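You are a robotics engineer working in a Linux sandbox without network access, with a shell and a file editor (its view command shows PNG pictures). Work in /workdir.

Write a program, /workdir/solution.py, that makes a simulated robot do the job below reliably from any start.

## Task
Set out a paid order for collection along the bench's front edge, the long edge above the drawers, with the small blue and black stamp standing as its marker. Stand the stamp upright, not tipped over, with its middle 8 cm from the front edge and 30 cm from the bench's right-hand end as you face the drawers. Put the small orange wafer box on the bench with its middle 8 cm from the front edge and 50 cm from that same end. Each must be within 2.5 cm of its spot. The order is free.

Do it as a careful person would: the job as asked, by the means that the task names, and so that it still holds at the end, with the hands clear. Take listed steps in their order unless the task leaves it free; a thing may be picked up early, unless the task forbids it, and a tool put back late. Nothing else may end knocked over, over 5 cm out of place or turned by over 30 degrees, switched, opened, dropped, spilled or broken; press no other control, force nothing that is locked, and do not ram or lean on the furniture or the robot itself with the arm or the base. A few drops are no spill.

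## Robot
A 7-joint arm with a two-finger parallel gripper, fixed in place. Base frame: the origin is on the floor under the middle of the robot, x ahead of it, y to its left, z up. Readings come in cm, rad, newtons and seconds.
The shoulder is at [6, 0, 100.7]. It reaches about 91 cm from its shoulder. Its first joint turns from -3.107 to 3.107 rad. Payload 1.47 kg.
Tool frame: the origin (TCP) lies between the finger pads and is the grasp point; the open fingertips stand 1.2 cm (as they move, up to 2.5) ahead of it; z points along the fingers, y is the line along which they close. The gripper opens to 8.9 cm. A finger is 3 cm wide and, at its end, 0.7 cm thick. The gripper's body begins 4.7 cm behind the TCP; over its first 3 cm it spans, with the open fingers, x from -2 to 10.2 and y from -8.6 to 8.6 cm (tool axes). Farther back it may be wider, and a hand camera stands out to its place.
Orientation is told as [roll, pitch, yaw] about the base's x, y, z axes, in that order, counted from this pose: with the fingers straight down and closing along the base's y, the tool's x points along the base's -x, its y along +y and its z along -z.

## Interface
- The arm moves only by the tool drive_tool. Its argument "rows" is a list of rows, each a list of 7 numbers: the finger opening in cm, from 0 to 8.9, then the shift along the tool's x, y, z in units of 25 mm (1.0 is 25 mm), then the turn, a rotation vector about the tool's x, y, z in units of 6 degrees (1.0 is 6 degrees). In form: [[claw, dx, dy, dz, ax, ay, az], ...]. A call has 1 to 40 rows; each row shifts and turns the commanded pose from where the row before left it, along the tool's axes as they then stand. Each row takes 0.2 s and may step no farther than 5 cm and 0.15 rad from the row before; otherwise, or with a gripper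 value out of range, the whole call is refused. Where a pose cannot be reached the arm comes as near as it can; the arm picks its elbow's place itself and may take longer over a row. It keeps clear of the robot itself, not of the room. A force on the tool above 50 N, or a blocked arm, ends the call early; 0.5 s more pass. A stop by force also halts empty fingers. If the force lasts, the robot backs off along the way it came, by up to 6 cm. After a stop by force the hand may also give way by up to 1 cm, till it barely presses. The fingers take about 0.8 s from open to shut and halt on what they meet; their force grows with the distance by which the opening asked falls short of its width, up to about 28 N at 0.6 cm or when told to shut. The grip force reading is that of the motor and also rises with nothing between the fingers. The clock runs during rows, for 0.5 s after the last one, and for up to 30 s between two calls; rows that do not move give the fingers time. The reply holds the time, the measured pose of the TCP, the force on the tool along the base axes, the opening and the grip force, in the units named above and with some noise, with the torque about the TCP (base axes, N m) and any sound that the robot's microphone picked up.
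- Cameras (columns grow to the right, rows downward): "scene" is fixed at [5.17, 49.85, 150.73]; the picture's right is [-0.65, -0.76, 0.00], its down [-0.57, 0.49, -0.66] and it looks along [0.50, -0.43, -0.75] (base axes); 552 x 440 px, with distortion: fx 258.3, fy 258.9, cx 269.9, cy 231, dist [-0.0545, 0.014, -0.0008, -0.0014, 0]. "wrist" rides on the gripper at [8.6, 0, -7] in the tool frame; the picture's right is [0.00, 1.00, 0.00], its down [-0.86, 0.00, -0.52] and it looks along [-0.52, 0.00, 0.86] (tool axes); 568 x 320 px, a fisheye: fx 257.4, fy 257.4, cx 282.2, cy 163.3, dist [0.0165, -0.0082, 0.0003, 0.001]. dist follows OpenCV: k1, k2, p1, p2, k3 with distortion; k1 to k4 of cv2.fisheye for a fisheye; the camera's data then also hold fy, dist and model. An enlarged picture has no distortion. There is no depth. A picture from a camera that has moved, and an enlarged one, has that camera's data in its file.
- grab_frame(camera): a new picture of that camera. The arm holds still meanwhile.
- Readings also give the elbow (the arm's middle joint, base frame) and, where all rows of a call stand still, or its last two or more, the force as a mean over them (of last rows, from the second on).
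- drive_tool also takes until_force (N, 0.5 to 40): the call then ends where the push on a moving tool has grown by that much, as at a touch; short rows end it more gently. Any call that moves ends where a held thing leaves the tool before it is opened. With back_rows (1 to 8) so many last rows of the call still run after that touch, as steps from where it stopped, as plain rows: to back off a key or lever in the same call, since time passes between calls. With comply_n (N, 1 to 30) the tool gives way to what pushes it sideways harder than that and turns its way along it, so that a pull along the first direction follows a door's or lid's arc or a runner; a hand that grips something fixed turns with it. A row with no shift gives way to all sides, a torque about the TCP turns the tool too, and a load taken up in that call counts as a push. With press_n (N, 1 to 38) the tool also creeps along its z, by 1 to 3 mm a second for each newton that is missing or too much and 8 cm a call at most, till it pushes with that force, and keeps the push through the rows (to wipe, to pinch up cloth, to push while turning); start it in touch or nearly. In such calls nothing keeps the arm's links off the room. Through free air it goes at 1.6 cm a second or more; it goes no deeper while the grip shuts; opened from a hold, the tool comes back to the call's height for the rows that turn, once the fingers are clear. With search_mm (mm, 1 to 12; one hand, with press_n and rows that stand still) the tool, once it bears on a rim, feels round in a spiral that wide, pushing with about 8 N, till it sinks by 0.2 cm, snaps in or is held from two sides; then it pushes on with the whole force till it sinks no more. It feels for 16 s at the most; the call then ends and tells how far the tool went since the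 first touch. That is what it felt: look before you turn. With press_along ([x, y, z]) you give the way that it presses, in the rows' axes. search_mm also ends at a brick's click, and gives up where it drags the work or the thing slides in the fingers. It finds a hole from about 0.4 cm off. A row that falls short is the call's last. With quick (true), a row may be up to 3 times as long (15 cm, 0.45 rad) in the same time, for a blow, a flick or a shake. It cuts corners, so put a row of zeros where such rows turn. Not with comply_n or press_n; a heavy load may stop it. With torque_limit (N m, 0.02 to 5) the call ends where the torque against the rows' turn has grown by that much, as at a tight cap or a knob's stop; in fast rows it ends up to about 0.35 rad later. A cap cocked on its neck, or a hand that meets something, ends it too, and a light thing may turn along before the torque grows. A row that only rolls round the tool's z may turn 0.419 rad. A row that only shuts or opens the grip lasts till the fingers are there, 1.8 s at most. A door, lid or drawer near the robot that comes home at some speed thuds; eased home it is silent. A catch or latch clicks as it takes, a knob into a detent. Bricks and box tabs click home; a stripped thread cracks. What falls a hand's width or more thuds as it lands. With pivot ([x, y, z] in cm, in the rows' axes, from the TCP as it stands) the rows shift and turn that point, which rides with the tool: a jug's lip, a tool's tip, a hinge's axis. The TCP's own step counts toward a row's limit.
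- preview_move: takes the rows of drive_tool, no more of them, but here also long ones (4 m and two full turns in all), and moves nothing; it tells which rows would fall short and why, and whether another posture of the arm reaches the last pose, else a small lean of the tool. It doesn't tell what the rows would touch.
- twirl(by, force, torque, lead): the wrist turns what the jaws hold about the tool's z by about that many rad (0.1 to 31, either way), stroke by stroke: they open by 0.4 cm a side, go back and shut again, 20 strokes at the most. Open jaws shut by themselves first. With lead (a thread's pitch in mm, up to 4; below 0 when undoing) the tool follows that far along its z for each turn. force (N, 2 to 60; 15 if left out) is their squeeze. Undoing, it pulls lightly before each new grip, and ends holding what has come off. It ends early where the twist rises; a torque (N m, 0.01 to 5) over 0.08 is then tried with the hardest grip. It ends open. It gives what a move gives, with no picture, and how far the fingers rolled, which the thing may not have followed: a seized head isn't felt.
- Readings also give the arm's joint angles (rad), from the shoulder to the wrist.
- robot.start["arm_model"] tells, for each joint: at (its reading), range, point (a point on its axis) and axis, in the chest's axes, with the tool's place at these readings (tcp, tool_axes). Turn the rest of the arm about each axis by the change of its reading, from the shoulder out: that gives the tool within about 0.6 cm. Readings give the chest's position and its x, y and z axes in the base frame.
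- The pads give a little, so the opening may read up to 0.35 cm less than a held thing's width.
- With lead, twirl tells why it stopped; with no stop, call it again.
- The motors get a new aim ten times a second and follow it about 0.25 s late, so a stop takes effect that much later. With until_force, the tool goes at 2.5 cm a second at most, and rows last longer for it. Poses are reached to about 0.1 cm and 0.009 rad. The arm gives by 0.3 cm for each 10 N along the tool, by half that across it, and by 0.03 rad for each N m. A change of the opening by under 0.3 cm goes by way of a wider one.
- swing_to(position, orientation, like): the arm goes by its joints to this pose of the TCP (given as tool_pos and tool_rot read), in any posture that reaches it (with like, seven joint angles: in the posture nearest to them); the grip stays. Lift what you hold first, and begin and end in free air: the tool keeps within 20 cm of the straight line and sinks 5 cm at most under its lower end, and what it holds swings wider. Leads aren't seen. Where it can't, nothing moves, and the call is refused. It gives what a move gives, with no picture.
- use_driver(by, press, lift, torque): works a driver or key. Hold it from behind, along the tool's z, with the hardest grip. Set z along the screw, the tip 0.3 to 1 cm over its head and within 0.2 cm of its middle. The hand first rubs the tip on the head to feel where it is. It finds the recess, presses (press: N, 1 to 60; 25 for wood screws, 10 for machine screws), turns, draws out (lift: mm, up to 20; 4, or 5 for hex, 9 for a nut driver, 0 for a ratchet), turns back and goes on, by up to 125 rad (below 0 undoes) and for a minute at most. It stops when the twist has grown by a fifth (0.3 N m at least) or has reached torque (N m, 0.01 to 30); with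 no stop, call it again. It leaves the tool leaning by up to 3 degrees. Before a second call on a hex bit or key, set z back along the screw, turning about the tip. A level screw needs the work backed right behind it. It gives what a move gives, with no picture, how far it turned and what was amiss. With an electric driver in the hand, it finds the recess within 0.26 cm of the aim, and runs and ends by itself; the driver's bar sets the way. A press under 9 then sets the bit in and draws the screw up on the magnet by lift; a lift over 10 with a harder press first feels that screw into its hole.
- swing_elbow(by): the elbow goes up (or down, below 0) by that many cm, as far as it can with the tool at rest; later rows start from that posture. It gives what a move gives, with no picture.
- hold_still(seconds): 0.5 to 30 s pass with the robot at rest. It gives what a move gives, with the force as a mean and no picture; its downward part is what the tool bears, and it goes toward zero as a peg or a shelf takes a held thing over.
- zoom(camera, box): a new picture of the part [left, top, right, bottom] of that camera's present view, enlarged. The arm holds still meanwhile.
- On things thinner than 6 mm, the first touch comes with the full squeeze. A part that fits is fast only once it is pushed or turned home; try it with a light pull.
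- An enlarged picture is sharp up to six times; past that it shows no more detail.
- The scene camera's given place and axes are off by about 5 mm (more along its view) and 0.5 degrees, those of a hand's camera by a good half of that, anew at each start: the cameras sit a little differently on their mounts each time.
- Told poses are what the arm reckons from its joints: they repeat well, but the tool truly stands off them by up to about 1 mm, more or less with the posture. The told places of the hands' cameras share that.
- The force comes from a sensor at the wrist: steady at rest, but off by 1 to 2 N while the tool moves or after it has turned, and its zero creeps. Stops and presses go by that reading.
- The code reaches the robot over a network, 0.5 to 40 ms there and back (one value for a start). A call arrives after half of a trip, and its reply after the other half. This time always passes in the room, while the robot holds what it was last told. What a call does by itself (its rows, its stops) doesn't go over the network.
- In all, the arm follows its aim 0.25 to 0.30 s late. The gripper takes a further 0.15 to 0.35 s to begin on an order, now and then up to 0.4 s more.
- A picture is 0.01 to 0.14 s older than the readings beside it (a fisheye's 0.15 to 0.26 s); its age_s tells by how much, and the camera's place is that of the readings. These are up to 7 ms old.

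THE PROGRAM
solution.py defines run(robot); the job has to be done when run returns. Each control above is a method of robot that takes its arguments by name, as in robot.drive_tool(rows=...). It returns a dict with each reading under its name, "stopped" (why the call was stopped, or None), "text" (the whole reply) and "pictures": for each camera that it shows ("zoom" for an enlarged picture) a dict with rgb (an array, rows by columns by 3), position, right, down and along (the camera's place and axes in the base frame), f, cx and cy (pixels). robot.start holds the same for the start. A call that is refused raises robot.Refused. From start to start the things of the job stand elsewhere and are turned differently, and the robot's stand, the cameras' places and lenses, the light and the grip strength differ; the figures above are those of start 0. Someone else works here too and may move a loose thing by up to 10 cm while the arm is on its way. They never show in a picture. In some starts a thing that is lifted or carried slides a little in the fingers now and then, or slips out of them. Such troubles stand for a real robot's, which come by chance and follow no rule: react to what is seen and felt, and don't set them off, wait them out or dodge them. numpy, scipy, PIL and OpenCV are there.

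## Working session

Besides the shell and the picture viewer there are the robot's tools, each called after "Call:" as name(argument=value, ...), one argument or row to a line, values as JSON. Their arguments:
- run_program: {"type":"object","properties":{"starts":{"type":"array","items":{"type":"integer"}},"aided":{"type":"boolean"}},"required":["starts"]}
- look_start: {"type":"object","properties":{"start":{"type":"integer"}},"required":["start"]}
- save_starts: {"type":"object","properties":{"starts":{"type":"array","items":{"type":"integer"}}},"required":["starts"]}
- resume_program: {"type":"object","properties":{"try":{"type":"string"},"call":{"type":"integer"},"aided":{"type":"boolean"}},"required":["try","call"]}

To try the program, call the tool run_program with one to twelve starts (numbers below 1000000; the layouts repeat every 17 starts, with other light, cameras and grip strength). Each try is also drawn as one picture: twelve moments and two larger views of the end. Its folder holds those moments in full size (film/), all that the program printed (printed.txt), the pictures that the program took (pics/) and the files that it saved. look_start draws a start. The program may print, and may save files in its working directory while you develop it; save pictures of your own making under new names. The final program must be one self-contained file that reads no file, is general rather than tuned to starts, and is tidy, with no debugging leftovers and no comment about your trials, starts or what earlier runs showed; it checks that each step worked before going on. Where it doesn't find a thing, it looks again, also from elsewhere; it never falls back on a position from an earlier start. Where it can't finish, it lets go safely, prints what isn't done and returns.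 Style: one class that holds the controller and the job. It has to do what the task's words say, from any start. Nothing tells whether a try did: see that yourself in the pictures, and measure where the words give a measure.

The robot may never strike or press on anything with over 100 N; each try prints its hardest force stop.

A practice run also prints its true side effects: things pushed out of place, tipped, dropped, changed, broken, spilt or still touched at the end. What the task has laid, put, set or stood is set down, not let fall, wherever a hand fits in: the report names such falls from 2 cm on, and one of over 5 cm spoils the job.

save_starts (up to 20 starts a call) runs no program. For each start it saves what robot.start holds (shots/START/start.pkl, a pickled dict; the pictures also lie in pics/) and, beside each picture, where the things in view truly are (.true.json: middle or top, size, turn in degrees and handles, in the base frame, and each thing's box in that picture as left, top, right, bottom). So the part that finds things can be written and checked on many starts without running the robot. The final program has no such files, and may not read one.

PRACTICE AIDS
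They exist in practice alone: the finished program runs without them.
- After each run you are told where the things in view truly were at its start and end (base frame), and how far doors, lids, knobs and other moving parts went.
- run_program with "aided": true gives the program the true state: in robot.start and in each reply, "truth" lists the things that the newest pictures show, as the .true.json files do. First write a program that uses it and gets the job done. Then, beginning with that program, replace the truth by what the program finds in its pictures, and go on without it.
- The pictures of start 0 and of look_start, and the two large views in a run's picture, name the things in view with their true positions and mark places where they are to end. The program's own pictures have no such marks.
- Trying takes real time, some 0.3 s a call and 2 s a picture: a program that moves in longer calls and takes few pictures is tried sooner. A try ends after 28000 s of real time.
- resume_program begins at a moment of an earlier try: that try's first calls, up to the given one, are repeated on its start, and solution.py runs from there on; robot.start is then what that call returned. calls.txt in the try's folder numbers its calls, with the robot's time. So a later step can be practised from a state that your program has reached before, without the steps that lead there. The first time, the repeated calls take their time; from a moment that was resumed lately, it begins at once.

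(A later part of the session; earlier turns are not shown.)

Call:
run_program(
  starts=[1,3,10,16],
)

```text
start 1: the program ran to its end; ended at 77 s after 53 calls; force stops 0; side effects: none; picture: runs/004_start1/film.png
truly, at the start (base frame, cm): self-inking stamp middle [78.9, -18.7, 83.6], turned -90.0 degrees; bench corner top [69.0, 10.0, 80.0], turned -90.0 degrees; wafer box middle [62.6, 14.0, 81.5], turned -90.0 degrees
truly, at the end (base frame, cm): self-inking stamp middle [66.6, 3.2, 83.6], turned -1.0 degrees; bench corner top [69.0, 10.0, 80.0], turned -90.0 degrees; wafer box middle [66.8, 23.2, 81.5], turned 179.0 degrees; loose canister lid middle [90.3, 5.5, 80.6], turned -82.0 degrees; black strap middle [90.6, 18.7, 80.4], its own corners [[97.1, 18.8, 80.1], [95.9, 21.5, 80.1], [87.2, 22.4, 80.3], [89.9, 22.2, 80.5]], 90% lying open; small black cloth middle [93.3, 22.7, 80.2], its own corners [[89.5, 25.4, 80.1], [91.4, 18.9, 80.5], [97.2, 19.9, 80.3], [95.2, 26.6, 80.3]], 100% lying open; sponge middle [100.0, 13.6, 81.2]
truly, parts that move: second tool cabinet drawer slides from 0 (shut) to 455 (open) mm: 0 at the start, 0 to 0 on the way, 0 at the end
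bench [ 58.62 -26.88  80.14] 0.0
The wafer box is set out, 0.4 cm from its spot.
The stamp is set out, 0.3 cm from its spot.

start 3: the program ran to its end; ended at 80 s after 56 calls; force stops 0; side effects: none; picture: runs/004_start3/film.png
truly, at the start (base frame, cm): self-inking stamp middle [78.2, 8.5, 83.6], turned -90.0 degrees; bench corner top [69.0, 20.0, 80.0], turned -90.0 degrees; wafer box middle [73.1, 24.5, 81.5], turned -90.0 degrees
truly, at the end (base frame, cm): self-inking stamp middle [66.7, 12.5, 83.6], turned -1.0 degrees; bench corner top [69.0, 20.0, 80.0], turned -90.0 degrees; wafer box middle [67.2, 32.8, 81.5], turned -179.0 degrees; loose canister lid middle [90.3, 15.5, 80.6], turned -82.0 degrees; black strap middle [90.6, 28.6, 80.4], its own corners [[97.1, 28.8, 80.1], [95.9, 31.5, 80.1], [87.2, 32.4, 80.3], [90.0, 32.2, 80.5]], 90% lying open; small black cloth middle [93.3, 32.7, 80.2], its own corners [[89.5, 35.4, 80.1], [91.4, 28.9, 80.5], [97.2, 29.9, 80.3], [95.2, 36.6, 80.3]], 100% lying open; sponge middle [100.0, 23.6, 81.2]
truly, parts that move: second tool cabinet drawer slides from 0 (shut) to 455 (open) mm: 0 at the start, 0 to 0 on the way, 0 at the end; third tool cabinet drawer slides from 0 (shut) to 455 (open) mm: 0 at the start, 0 to 0 on the way, 0 at the end
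bench [ 58.58 -17.29  80.  ] -0.27
The wafer box was not where the hand aimed; aiming again.
The stamp slipped or was stopped on the way; taking it anew.
The wafer box is set out, 0.1 cm from its spot.
The stamp is set out, 0.9 cm from its spot.

start 10: the program ran to its end; ended at 74 s after 53 calls; force stops 0; side effects: none; picture: runs/004_start10/film.png
truly, at the start (base frame, cm): self-inking stamp middle [72.7, -0.4, 83.6], turned -90.0 degrees; bench corner top [64.0, 15.0, 80.0], turned -90.0 degrees; wafer box middle [57.1, 19.2, 81.5], turned -90.0 degrees
truly, at the end (base frame, cm): self-inking stamp middle [62.1, 8.4, 83.6], turned 0.0 degrees; bench corner top [64.0, 15.0, 80.0], turned -90.0 degrees; wafer box middle [62.4, 28.4, 81.5], turned 180.0 degrees; loose canister lid middle [85.3, 10.5, 80.6], turned -82.0 degrees; black strap middle [85.6, 23.6, 80.4], its own corners [[92.1, 23.8, 80.1], [90.9, 26.5, 80.1], [82.2, 27.4, 80.3], [85.0, 27.2, 80.5]], 90% lying open; small black cloth middle [88.3, 27.7, 80.2], its own corners [[84.5, 30.4, 80.1], [86.4, 23.9, 80.5], [92.2, 24.9, 80.3], [90.2, 31.6, 80.3]], 100% lying open; sponge middle [95.0, 18.6, 81.2]
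truly, parts that move: second tool cabinet drawer slides from 0 (shut) to 455 (open) mm: 0 at the start, 0 to 0 on the way, 0 at the end
bench [ 54.11 -21.37  80.28] -0.23
The wafer box is set out, 0.4 cm from its spot.
The stamp is set out, 0.2 cm from its spot.

start 16: the program ran to its end; ended at 109 s after 72 calls; force stops 0; side effects: none; picture: runs/004_start16/film.png
truly, at the start (base frame, cm): self-inking stamp middle [72.3, -1.4, 83.6], turned -90.0 degrees; bench corner top [64.0, 10.0, 80.0], turned -90.0 degrees; wafer box middle [71.2, 31.9, 81.5], turned -90.0 degrees
truly, at the end (base frame, cm): self-inking stamp middle [62.4, 3.4, 83.6], turned 1.0 degrees; bench corner top [64.0, 10.0, 80.0], turned -90.0 degrees; wafer box middle [62.4, 23.5, 81.5], turned 179.0 degrees; loose canister lid middle [85.3, 5.5, 80.6], turned -82.0 degrees; black strap middle [85.6, 18.6, 80.4], its own corners [[92.1, 18.8, 80.1], [90.9, 21.5, 80.1], [82.2, 22.4, 80.3], [85.0, 22.2, 80.5]], 90% lying open; small black cloth middle [88.3, 22.7, 80.2], its own corners [[84.5, 25.4, 80.1], [86.4, 18.9, 80.5], [92.2, 19.9, 80.3], [90.2, 26.6, 80.3]], 100% lying open; sponge middle [95.0, 13.6, 81.2]
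truly, parts that move: top tool cabinet drawer slides from 0 (shut) to 455 (open) mm: 0 at the start, 0 to 0 on the way, 0 at the end; second tool cabinet drawer slides from 0 (shut) to 455 (open) mm: 0 at the start, 0 to 0 on the way, 0 at the end
bench [ 54.06 -26.79  80.13] -0.49
The stamp slipped or was stopped on the way; taking it anew.
The wafer box is set out, 0.2 cm from its spot.
The stamp is set out, 0.1 cm from its spot.
```

```bash
cd /workdir && wc -l dev/core.py dev/wrap.py && cat dev/core.py
```

```text
  900 dev/core.py
   36 dev/wrap.py
  936 total
"""Sets out the stamp and the wafer box on their spots along the bench's front edge.

Everything is measured with the wrist camera. Lengths are in cm and angles in rad;
a pose is a 4 x 4 matrix, in the base frame unless it is said otherwise.
"""
from itertools import product
from types import SimpleNamespace

import cv2
import numpy as np
from numpy.linalg import inv, norm
from scipy.optimize import least_squares
from scipy.spatial.transform import Rotation

UP = np.array([0.0, 0.0, 1.0])
FINGERS_DOWN = np.diag([-1.0, 1.0, -1.0])

OPEN = 8.9              # widest opening of the fingers
FINGERTIP = 2.1         # how far the tips stand ahead of the TCP in a wide grip
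GRIP_DEPTH = 2.6        # the TCP goes no deeper than this under a thing's top
HOVER = 12.0            # distance from a grasp for the first close look
NEAR = 6.0              # distance from a grasp for the second close look
CARRY = 3.0             # a carried thing's clearance over the bench
STEEPEST = 1.0          # largest lean of the tool from the vertical
ROLL_LIMIT = 2.7        # usable part of the last joint's range
ON_SPOT = 1.2           # a thing farther than this from its spot is moved again
ALLOWED = 2.5           # what the task allows
CONTOUR_INSET = 1.2     # pixels by which a contour lies inside its patch
ATTEMPTS = 10

# Boxes (lowest corner, highest corner) around the open hand, in the tool frame.
HAND = (
    ((-1.5, 4.4, -4.7), (1.5, 5.6, 1.2)),
    ((-1.5, -5.6, -4.7), (1.5, -4.4, 1.2)),
    ((-2.0, -8.6, -7.7), (2.0, 8.6, -4.7)),
    ((6.0, -2.5, -10.0), (10.2, 2.5, -4.7)),
    ((-6.0, -5.0, -22.0), (5.0, 5.0, -8.0)),
)


class OrderSetter:
    """Finds the bench and the two things, moves them and checks the result."""

    def __init__(self, robot):
        self.robot = robot
        self.state = robot.start
        self.claw = OPEN
        self.height = None      # of the bench's top
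        self.bench = None       # front right corner; x goes inward, y along the front edge
        self.clutter = []       # (view, mask of the other things on the bench)
        self.finger_masks = {}
        self.pixel_rays = None
        self.hand = np.vstack([self.box_points(low, high) for low, high in HAND])

        # A part is (centre, half sizes, edge radius) in the thing's own frame.
        # Rests are the turns from upright to each way in which it can lie.
        quarter = np.pi / 2
        self.things = [
            SimpleNamespace(
                name="wafer box", spot=(8.0, 50.0), colour="orange", pose=None,
                half=np.array([5.5, 3.0, 1.5]), hold_at=np.zeros(3),
                painted=((0, 0, 0), (5.5, 3.0, 1.5), 0.0), foot=None, label=None,
                rests=[(0, 0, 0), (quarter, 0, 0)], must_stand=False),
            SimpleNamespace(
                name="stamp", spot=(8.0, 30.0), colour="blue", pose=None,
                half=np.array([3.1, 1.7, 3.6]), hold_at=np.array([0.0, 0.0, 1.0]),
                painted=((0, 0, 1.45), (3.1, 1.7, 2.15), 0.5),
                foot=((0, 0, -2.15), (2.8, 1.45, 1.45), 0.0),
                label=((0, 0, 3.6), (2.4, 1.0, 0.01), 0.0),
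                rests=[(0, 0, 0), (quarter, 0, 0), (0, quarter, 0)], must_stand=True),
        ]

        model = robot.start["arm_model"]
        joints = np.array(model["point"])
        tool_z = np.array(model["axis"][6])
        from_wrist = np.array(model["tcp"]) - joints[5]
        self.shoulder = robot.start["chest position"] + joints[1] @ robot.start["chest axes"]
        self.reach = norm(joints[3] - joints[1]) + norm(joints[5] - joints[3]) - 0.8
        self.wrist_behind = from_wrist @ tool_z
        self.wrist_aside = norm(np.cross(from_wrist, tool_z))

    # ------------------------------------------------------------------ the job

    def run(self):
        try:
            self.survey()
            self.set_out()
        except (RuntimeError, self.robot.Refused) as trouble:
            print(f"Cannot go on: {trouble}")
            try:
                self.let_go()
            except self.robot.Refused as refusal:
                print(f"The hand could not be cleared: {refusal}")
        for thing in self.things:
            if self.in_place(thing, ALLOWED):
                print(f"The {thing.name} is set out, {self.miss(thing):.1f} cm from its spot.")
            else:
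                print(f"Not done: the {thing.name} is not set out on its spot.")

    def survey(self):
        """Looks along the bench till its height, its corner and both things are known."""
        tool = self.tool()
        level = max(tool[2, 3], self.shoulder[2] + 10)
        self.travel(self.shifted(tool, (level - tool[2, 3]) * UP))
        row = [(44, -20), (44, 5), (44, 30)]
        row.sort(key=lambda place: place[1], reverse=bool(tool[1, 3] > 5))
        views = []
        for ahead, aside in row + [(40, -42), (56, -25), (56, 10), (32, 10), (36, 48)]:
            place = [self.shoulder[0] + ahead, self.shoulder[1] + aside, level]
            pose = self.frame(self.looking(0.0, 0.85), place)
            if views:
                self.travel(pose)
            else:
                self.swing(pose)
            views.append(self.look())
            if len(views) >= len(row) and self.find_bench(views):
                break
        else:
            raise RuntimeError("the bench's front right corner was not found")

        # From inside both edges the trim's sides are hidden, so its outline is the true edge.
        for place in ((10, 16), (12, 8), (8, 28)):
            views.append(self.look_from(*place))
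            corner = self.find_corner(views[-1:])
            if corner is not None and norm((corner - self.bench)[:3, 3]) < 3:
                self.bench = corner
                break
        else:
            raise RuntimeError("a second look did not confirm the bench's corner")

        for view in views:
            self.update(view)
        self.clutter = [(view, self.clutter_mask(view)) for view in views]
        if any(thing.pose is None for thing in self.things):
            self.inspect()

    def set_out(self):
        """Moves one thing at a time till a look from above shows both on their spots."""
        for _ in range(ATTEMPTS):
            move = self.next_move()
            if move is None:
                self.inspect()
                move = self.next_move()
                if move is None:
                    return
            if not self.transfer(*move):
                self.inspect()
        self.inspect()

    def next_move(self):
        """A thing and its spot, or a place to park it where each is in the other's way."""
        waiting = [t for t in self.things if t.pose is not None and not self.in_place(t, ON_SPOT)]
        for offset in ((0, 0), (9, 0), (9, -12), (0, -15), (9, 12)):
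            for thing in waiting:
                spot = np.add(thing.spot, offset)
                if (offset == (0, 0) or len(waiting) > 1) and self.plan(thing, spot):
                    return thing, spot
        return None

    def transfer(self, thing, spot):
        """Picks a thing up and sets it down; tells whether it was then seen at the spot."""
        plan = self.approach(thing, spot)
        if plan is None:
            return False
        self.grip(0.0)
        if self.holds(plan):
            self.carry(thing, plan)
        else:
            print(f"The fingers did not shut squarely on the {thing.name}.")
        self.let_go()
        seen = self.update(self.look())
        return thing.name in seen and self.miss(thing, spot) < ON_SPOT

    def approach(self, thing, spot):
        """Brings the open fingers round the thing, looking at each stage; gives the plan."""
        for _ in range(5):
            plan = self.plan(thing, spot)
            if plan is None:
                return None
            self.travel(self.hover(plan.grasp))
            aimed_at = thing.pose
            if thing.name not in self.update(self.look()) and not self.look_aside(thing):
                return None
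            if self.in_place(thing, ON_SPOT):
                return None
            plan = self.plan(thing, spot)
            if plan is None:
                return None
            if self.drift(thing, aimed_at) > 3 or self.angle(self.tool(), plan.grasp) > 0.3:
                continue
            if self.descend(thing, plan):
                return plan
            print(f"The {thing.name} was not where the hand aimed; aiming again.")
            self.withdraw()
        return None

    def descend(self, thing, plan):
        aimed_at = thing.pose
        if not self.move(self.backed(plan.grasp, NEAR), 0.5, until_force=6):
            return False
        if thing.name in self.update(self.look()) and self.drift(thing, aimed_at) > 0.9:
            return False
        if not self.move(plan.grasp, 0.5, until_force=6):
            return False
        found = self.track(thing, self.look(), aimed_at, held=False)
        if found is None:
            return False
        offset = np.abs((found - aimed_at)[:3, 3] @ plan.grasp[:3, :3])
        return offset[0] < 1.2 and offset[1] < 1.2

    def carry(self, thing, plan):
        """Takes the held thing to its goal, as far as the hold lasts, and lowers it there."""
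        held = plan.held
        for pose in plan.way:
            held = self.check_hold(thing, plan, held) if self.move(pose, 1.5) else None
            if held is None or self.clearance(thing, self.tool() @ held) < 0.8:
                print(f"The {thing.name} slipped or was stopped on the way; taking it anew.")
                return
        for _ in range(3):
            place = plan.goal @ inv(held)
            if self.angle(place, plan.way[-1]) > 0.6 or not self.hand_is_free(place, thing):
                return
            if not self.move(self.shifted(place, 1.8 * UP), 0.5, until_force=6):
                return
            self.lower(3.0)
            held = self.check_hold(thing, plan, held)
            if held is None:
                return
            pose = self.tool() @ held
            if self.angle(pose, plan.goal) < 0.12 and self.clearance(thing, pose) < 0.9:
                return
            self.move(self.shifted(self.tool(), 1.5 * UP), 1.0)

    def check_hold(self, thing, plan, held):
        """The held thing's pose in the tool frame, or None if it has left the fingers."""
        if not self.holds(plan):
            return None
        found = self.track(thing, self.look(), self.tool() @ held, held=True)
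        return None if found is None else inv(self.tool()) @ found

    def holds(self, plan):
        return abs(self.state["width"] - plan.width) < 0.6

    def lower(self, depth):
        self.move(self.shifted(self.tool(), -depth * UP), 0.25, until_force=3)

    def let_go(self):
        """Makes sure that what is held bears on the bench, opens and takes the hand away."""
        if self.claw < OPEN:
            if self.state["width"] > 1.0:
                self.lower(self.tool()[2, 3] - self.height - 1.5)
            self.grip(OPEN)
        self.withdraw()

    def withdraw(self):
        if self.bench is None:
            return
        tool = self.tool()
        rise = self.height + HOVER + 2.5 - tool[2, 3]
        if rise > HOVER - NEAR:
            self.move(self.backed(tool, NEAR), 1.5)
        if rise > 1:
            self.move(self.hover(tool, min(rise, HOVER)), 2.0)

    def inspect(self):
        """Finds both things afresh from well above the bench, from several places if need be."""
        for thing in self.things:
            thing.pose = None
        for place in ((12, 38), (12, 18), (4, 52), (18, 30), (0, 8), (0, 30)):
            self.update(self.look_from(*place))
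            if all(thing.pose is not None for thing in self.things):
                return

    def look_aside(self, thing):
        """Looks again from a little higher and nearer the robot, to get out of a glare."""
        tool = self.tool()
        self.travel(self.shifted(tool, 3 * UP - 6 * self.outward(tool)))
        seen = thing.name in self.update(self.look())
        self.travel(tool)
        return seen

    def miss(self, thing, spot=None):
        place = self.apply(inv(self.bench), thing.pose[:3, 3])[:2]
        return norm(place - (thing.spot if spot is None else spot))

    def in_place(self, thing, tolerance):
        if thing.pose is None or (thing.must_stand and thing.pose[2, 2] < 0.95):
            return False
        return self.miss(thing) < tolerance

    def drift(self, thing, earlier):
        """How far the thing's corners have moved since it had the earlier pose."""
        now, then = self.corners(thing, thing.pose), self.corners(thing, earlier)
        return norm(now[:, None] - then[None], axis=2).min(axis=1).max()

    def clearance(self, thing, pose):
        return self.corners(thing, pose)[:, 2].min() - self.height

    # ----------------------------------------------------------------- planning

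    def plan(self, thing, spot):
        """The plainest grasp, way and goal that are within reach and free, or None."""
        best = None
        goals = self.goals(thing, spot)
        for cost, grasp, held, width in sorted(self.grasps(thing), key=lambda g: g[0]):
            if best and cost >= best.cost:
                break
            if not self.can_work_at(grasp, thing):
                continue
            cost += self.crowding(self.apply(grasp, self.hand))
            for extra, goal in goals:
                if best and cost + extra >= best.cost:
                    break
                place = goal @ inv(held)
                if not self.can_work_at(place, thing):
                    continue
                detour, way = self.way(thing, held, grasp, place)
                total = cost + extra + detour + self.crowding(self.apply(place, self.hand))
                if way and (best is None or total < best.cost):
                    best = SimpleNamespace(
                        cost=total, grasp=grasp, held=held, width=width, way=way, goal=goal)
        return best

    def grasps(self, thing):
        """Yields (cost, tool pose, the thing's pose in the shut hand, width) for each pinch.

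        A lean turns the tool about its closing line. A cant tips that line, which
        gains reach; the thing then squares itself to the pads as they shut.
        """
        top = self.corners(thing, thing.pose)[:, 2].max()
        middle = self.apply(thing.pose, thing.hold_at)
        for axis, side in product(range(3), (1, -1)):
            across, width = side * thing.pose[:3, axis], 2 * thing.half[axis]
            if abs(across[2]) > 0.5 or width > OPEN - 2:
                continue
            along = np.cross(UP, across)
            straight = np.column_stack([along, across, -UP])
            roll = self.roll(self.frame(straight, middle))
            effort = 0.1 * abs(roll - self.state["joint angles"][6]) + 0.08 * width
            spare = np.abs(along @ thing.pose[:3, :3]) @ thing.half - 3.0
< truncated lines 345-610 >
...n views)
        warmth = [np.clip(view.red - view.blue, -0.4, 0.4) for view in views]
        self.bench = None
        self.height = self.match_height(views, warmth, 3, lowest_camera - np.arange(20, 70, 1.0))
        self.bench = self.find_corner(views)
        if self.bench is not None:
            pattern = [view.light for view in views]
            self.height = self.match_height(views, pattern, 1, self.height + np.arange(-6, 3, 0.15))
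            self.bench = self.find_corner(views)
        return self.bench is not None

    def match_height(self, views, layers, blur, heights):
        """The height of the plane on which the detail of neighbouring views agrees best."""
        details = [np.tanh(20 * (cv2.GaussianBlur(layer, (0, 0), blur)
                                 - cv2.GaussianBlur(layer, (0, 0), 3 * blur))) for layer in layers]
        scores = np.zeros(len(heights))
        for (first, second), (own, other) in zip(zip(views, views[1:]), zip(details, details[1:])):
            own = np.where(first.valid, own, 0)[::3, ::3]
            for index, height in enumerate(heights):
                points = self.meet(first, first.rays[::3, ::3], height)
                agreement = own * self.sample(second, other, points)
                if self.bench is not None:
                    agreement *= self.apply(inv(self.bench), points)[..., :2].min(axis=2) > -3
                scores[index] += np.nansum(agreement)
        return heights[np.argmax(scores)]

    def find_corner(self, views):
        """The pose of the corner where the wooden trims of the front and the right end meet."""
        cell = 0.25
        x, y = np.meshgrid(np.arange(15, 110, cell), np.arange(-75, 75, cell))
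        grid = np.dstack([x + self.shoulder[0], y + self.shoulder[1], np.full_like(x, self.height)])
        votes = np.zeros_like(x)
        for view in views:
            warmth = view.red - view.blue
            wood = (warmth > 0.2) & (warmth < 0.9) & (view.red > 0.03) & (view.red < 0.3)
            votes += np.nan_to_num(self.sample(view, wood, grid) - 0.5)
        points = grid[votes > 0]
        if len(points) < 500:
            return None

        best = (0, None)
        for heading in np.radians(np.arange(-40, 40, 0.25)):
            axes = self.turn(heading * UP)
            (front, front_mass), (end, end_mass) = (
                self.densest_band(values, cell) for values in (points @ axes).T[:2])
            if front_mass + end_mass > best[0]:
                best = (front_mass + end_mass, self.frame(axes, axes @ [front, end, self.height]))
        rough = best[1]
        inward, along, _ = self.apply(inv(rough), points).T
        front = self.outer_border(inward, along, np.arange(4, 70), cell)
        end = self.outer_border(along, inward, np.arange(4, 26), cell)
        beyond = self.outer_border(inward, along, np.arange(-16, -4), cell)
        if len(front) < 20 or len(end) < 6 or len(beyond) > 3:
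            return None
        dx, dy, x0, y0 = cv2.fitLine(np.float32(front), cv2.DIST_L1, 0, 0.001, 0.001).ravel()
        slope = dy / dx
        corner = [y0 - slope * x0, np.median(end[:, 1] + slope * end[:, 0]), 0]
        return rough @ self.frame(self.turn(-np.arctan(slope) * UP), corner)

    @staticmethod
    def densest_band(values, cell):
        counts = np.bincount(((values - values.min()) / cell).astype(int), minlength=13)
        mass = np.convolve(counts, np.hanning(13), "same")
        return values.min() + cell * np.argmax(mass), mass.max()

    @staticmethod
    def outer_border(across, along, stations, cell):
        """(station, outer border) wherever a whole, narrow band runs along across = 0."""
        found = []
        for station in stations:
            cut = across[(np.abs(along - station) < 0.5) & (np.abs(across) < 3)]
            breadth = len(cut) * cell ** 2
            if 1.2 < breadth < 4.5 and np.ptp(cut) < breadth + 0.5:
                found.append((station, cut.mean() - breadth / 2))
        return np.array(found)

    def clutter_mask(self, view):
        """Where the view shows something coloured or dark on the bench, the two things aside."""
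        below = self.apply(inv(self.bench), self.meet(view, view.rays, self.height))
        mask = (np.hypot(view.red, view.blue) > 0.2) | (view.light < -1.0)
        mask &= view.valid & (below[..., :2].min(axis=2) > 3.5)
        for thing in self.things:
            if thing.pose is not None:
                mask &= self.gap(view, view.rays, thing.pose, ((0, 0, 0), thing.half, 0)) > 1.2
        mask = cv2.morphologyEx(np.uint8(mask), cv2.MORPH_OPEN, np.ones((5, 5), np.uint8))
        return cv2.dilate(mask, cv2.getStructuringElement(cv2.MORPH_ELLIPSE, (13, 13))) > 0

    # --------------------------------------------------------------- the things

    def update(self, view):
        """Takes over the pose of each thing that the view shows well; gives their names."""
        seen = []
        for thing in self.things:
            pose = self.locate(thing, view)
            if pose is not None:
                thing.pose = pose
                seen.append(thing.name)
        return seen

    def locate(self, thing, view):
        """The resting pose that best explains a patch of the thing's colour, or None."""
        best = (0.6, None)
        freedom = np.diag([20, 20, 0.05, 0, 0, 5])[[0, 1, 2, 5]]
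        for patch in self.patches(thing, view, view.valid):
            foot = self.meet(view, patch.middle, self.height + thing.half[2])
            inward, along, _ = self.apply(inv(self.bench), foot)
            area = patch.area * (norm(foot - view.origin) / view.lens["f"]) ** 2
            faces = 4 * thing.half * np.roll(thing.half, 1)
            if min(inward, along) < -3 or not 0.4 * faces.min() < area < 1.5 * faces.sum():
                continue
            for index, rest in enumerate(thing.rests):
                two_ended = index > 0 and thing.foot is not None
                for yaw in np.radians(np.arange(0, 360 if two_ended else 180, 45)):
                    axes = self.turn(yaw * UP) @ self.turn(rest)
                    offset = axes @ thing.painted[0]
                    level = self.height + np.abs(axes[2]) @ thing.half + offset[2]
                    guess = self.frame(axes, self.meet(view, patch.middle, level) - offset)
                    pose, fitting = self.fit(view, [patch.outline], guess, freedom)
                    if fitting < 0.6 or self.shown(thing, view, pose) < 0.8:
                        continue
                    score = self.likeness(thing, view, patch, pose) - (0.05 if index else 0)
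                    if score > best[0]:
                        pose[2, 3] = guess[2, 3]
                        best = (score, pose)
                if best[0] > 0.82:
                    return best[1]
        return best[1]

    def track(self, thing, view, guess, held):
        """The pose of the thing between the fingers, found from a guess, or None."""
        patches = self.patches(thing, view, view.in_lens)
        if not patches:
            return None
        patch = patches[0]
        spread = [2, 0.3, 2, 0.02, 0.3, 0.02] if held else [2, 2, 0.4, 0.02, 0.02, 0.2]
        freedom = np.diag(spread) @ np.kron(np.eye(2), self.tool()[:3, :3].T)

        # A tall thing stands in front of the pads; a flat one is mirrored in them.
        tall = thing.half[2] > GRIP_DEPTH
        region = view.in_lens if tall else view.valid
        outlines = [self.outline(view, patch.contour, patch.firm, region, thing.painted)]
        pose, fitting = self.fit(view, outlines, guess, freedom)
        if thing.label and self.shows_label(thing, view, pose):
            for contour in self.contours(patch.blank, cv2.MORPH_OPEN)[:1]:
                outlines.append(self.outline(view, contour, patch.step > 1.4, region, thing.label))
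                pose, _ = self.fit(view, outlines, pose, freedom, scales=(3.0, 1.5))
        return pose if fitting > 0.55 and self.likeness(thing, view, patch, pose) > 0.5 else None

    def patches(self, thing, view, region):
        """The largest patches of the thing's colour in that region of the view.

        A contour is firm where the colour ends sharply on its convex side.
        Elsewhere a glare or the print may have cut into it.
        """
        colour = np.float32(view.colours[thing.colour])
        mask = (colour > 1) & region
        step = cv2.morphologyEx(colour, cv2.MORPH_GRADIENT, np.ones((5, 5), np.uint8))
        _, pieces = cv2.connectedComponents(np.uint8(mask))
        found = []
        for contour in self.contours(mask, cv2.MORPH_CLOSE)[:4]:
            hull = cv2.fillConvexPoly(np.zeros(mask.shape, np.uint8), cv2.convexHull(contour), 1)
            own = hull > 0
            firm = (step > 0.55) & (cv2.distanceTransform(hull, cv2.DIST_L2, 3) < 3.5)
            outline = self.outline(view, contour, firm, view.valid, thing.painted)
            if np.count_nonzero(mask & own) < 80 or outline.firm.sum() < 12:
                continue
            left, top, wide, high = cv2.boundingRect(contour)
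            pad = max(wide, high)
            stride = 1 + pad // 40
            window = np.s_[max(top - pad, 0):top + high + pad:stride,
                           max(left - pad, 0):left + wide + pad:stride]
            valid = region[window]
            found.append(SimpleNamespace(
                area=own.sum(), middle=view.rays[own].mean(axis=0),
                contour=contour, outline=outline, firm=firm, step=step,
                blank=own & (pieces != np.argmax(np.bincount(pieces[mask & own]))),
                rays=view.rays[window][valid], painted=(mask & own)[window][valid],
                tinted=colour[window][valid] > 0.35, dark=view.light[window][valid] < -0.55))
        return found

    @staticmethod
    def contours(mask, cleaning):
        cleaned = cv2.morphologyEx(np.uint8(mask), cleaning, np.ones((5, 5), np.uint8))
        found, _ = cv2.findContours(cleaned, cv2.RETR_EXTERNAL, cv2.CHAIN_APPROX_NONE)
        return sorted(found, key=cv2.contourArea, reverse=True)

    @staticmethod
    def outline(view, contour, firm, region, part):
        """The rays to a part's contour, as far as that runs well inside the region."""
        inner = cv2.erode(np.uint8(region), np.ones((7, 7), np.uint8), borderValue=0) > 0
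        points = contour[inner[contour[:, 0, 1], contour[:, 0, 0]], 0]
        u, v = points[::1 + len(points) // 160].T
        return SimpleNamespace(rays=np.float64(view.rays[v, u]), firm=firm[v, u], part=part)

    def fit(self, view, outlines, guess, freedom, scales=(20.0, 4.0, 1.5)):
        """Moves the guess along the rows of freedom (shift, turn) till the outlines agree.

        Points farther off than the scale, in pixels, count ever less. Gives the pose
        and the share of the firm points that lie on the model's outlines.
        """
        firm = np.concatenate([outline.firm for outline in outlines])

        def posed(amounts):
            change = amounts @ freedom
            return self.frame(self.turn(change[3:]) @ guess[:3, :3], guess[:3, 3] + change[:3])

        def errors(amounts):
            pose = posed(amounts)
            angles = [self.gap(view, outline.rays, pose, outline.part)
                      / norm(self.apply(pose, outline.part[0]) - view.origin)
                      for outline in outlines]
            error = view.lens["f"] * np.concatenate(angles) + CONTOUR_INSET
            return np.where(firm, error, np.maximum(error, 0))

        def residuals(amounts, scale):
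            error = errors(amounts) / scale
            return np.concatenate([np.sign(error) * np.sqrt(np.log1p(error ** 2)), amounts])

        amounts = np.zeros(len(freedom))
        for scale in scales:
            amounts = least_squares(residuals, amounts, args=(scale,), method="lm",
                                    ftol=1e-3, max_nfev=120).x
        agreeing = np.count_nonzero(np.abs(errors(amounts)[firm]) < 3)
        return posed(amounts), agreeing / max(firm.sum(), 1)

    def likeness(self, thing, view, patch, pose):
        """The share of the pixels in and about the model that look as the model says."""
        painted = self.gap(view, patch.rays, pose, thing.painted) < 0
        foot = label = np.zeros_like(painted)
        if thing.foot:
            foot = (self.gap(view, patch.rays, pose, thing.foot) < 0) & ~painted
        if thing.label and self.shows_label(thing, view, pose):
            label = self.gap(view, patch.rays, pose, thing.label) < 0
        right = (painted & (patch.painted != label)) | (foot & patch.dark & ~patch.painted)
        faded = painted & patch.tinted & ~right & ~label
        return (right.sum() + 0.6 * faded.sum()) / max((painted | foot | patch.painted).sum(), 1)

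    def shows_label(self, thing, view, pose):
        sight = self.apply(inv(pose), view.origin) - thing.label[0]
        return sight[2] > 0.2 * norm(sight)

    def shown(self, thing, view, pose):
        body = self.apply(pose, self.box_points(-thing.half, thing.half))
        return self.pixels(view, body)[2].mean()

    # ----------------------------------------------------------------- geometry

    @staticmethod
    def gap(view, rays, pose, part):
        """By how much each ray misses a rounded box; below zero where it hits."""
        centre, half, radius = part
        origin = (view.origin - pose[:3, 3]) @ pose[:3, :3] - centre
        ray = np.moveaxis(rays @ pose[:3, :3], -1, 0)
        half = np.subtract(half, radius)
        gaps = [(np.abs(origin[i] * ray[j] - origin[j] * ray[i])
                 - half[i] * np.abs(ray[j]) - half[j] * np.abs(ray[i]))
                / np.sqrt(ray[i] ** 2 + ray[j] ** 2 + 1e-12) for i, j in ((0, 1), (1, 2), (2, 0))]
        return np.max(gaps, axis=0) - radius

    @staticmethod
    def turn(vector):
        return cv2.Rodrigues(np.array(vector, float))[0]

    @staticmethod
    def frame(axes, place):
        pose = np.eye(4)
        pose[:3, :3], pose[:3, 3] = axes, place
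        return pose

    @staticmethod
    def apply(pose, points):
        return np.asarray(points) @ pose[:3, :3].T + pose[:3, 3]

    @staticmethod
    def angle(first, second):
        return np.arccos(np.clip((np.sum(first[:3, :3] * second[:3, :3]) - 1) / 2, -1, 1))

    @staticmethod
    def box_points(low, high):
        """Points about 2 cm apart that fill a box."""
        ticks = [np.linspace(a, b, 2 + int((b - a) / 2.2)) for a, b in zip(low, high)]
        return np.array(list(product(*ticks)))

    def corners(self, thing, pose):
        return self.apply(pose, np.array(list(product((-1, 1), repeat=3))) * thing.half)

    def shifted(self, pose, shift):
        return self.frame(pose[:3, :3], pose[:3, 3] + shift)

    def backed(self, pose, distance):
        return self.shifted(pose, -distance * pose[:3, 2])


def run(robot):
    OrderSetter(robot).run()
```

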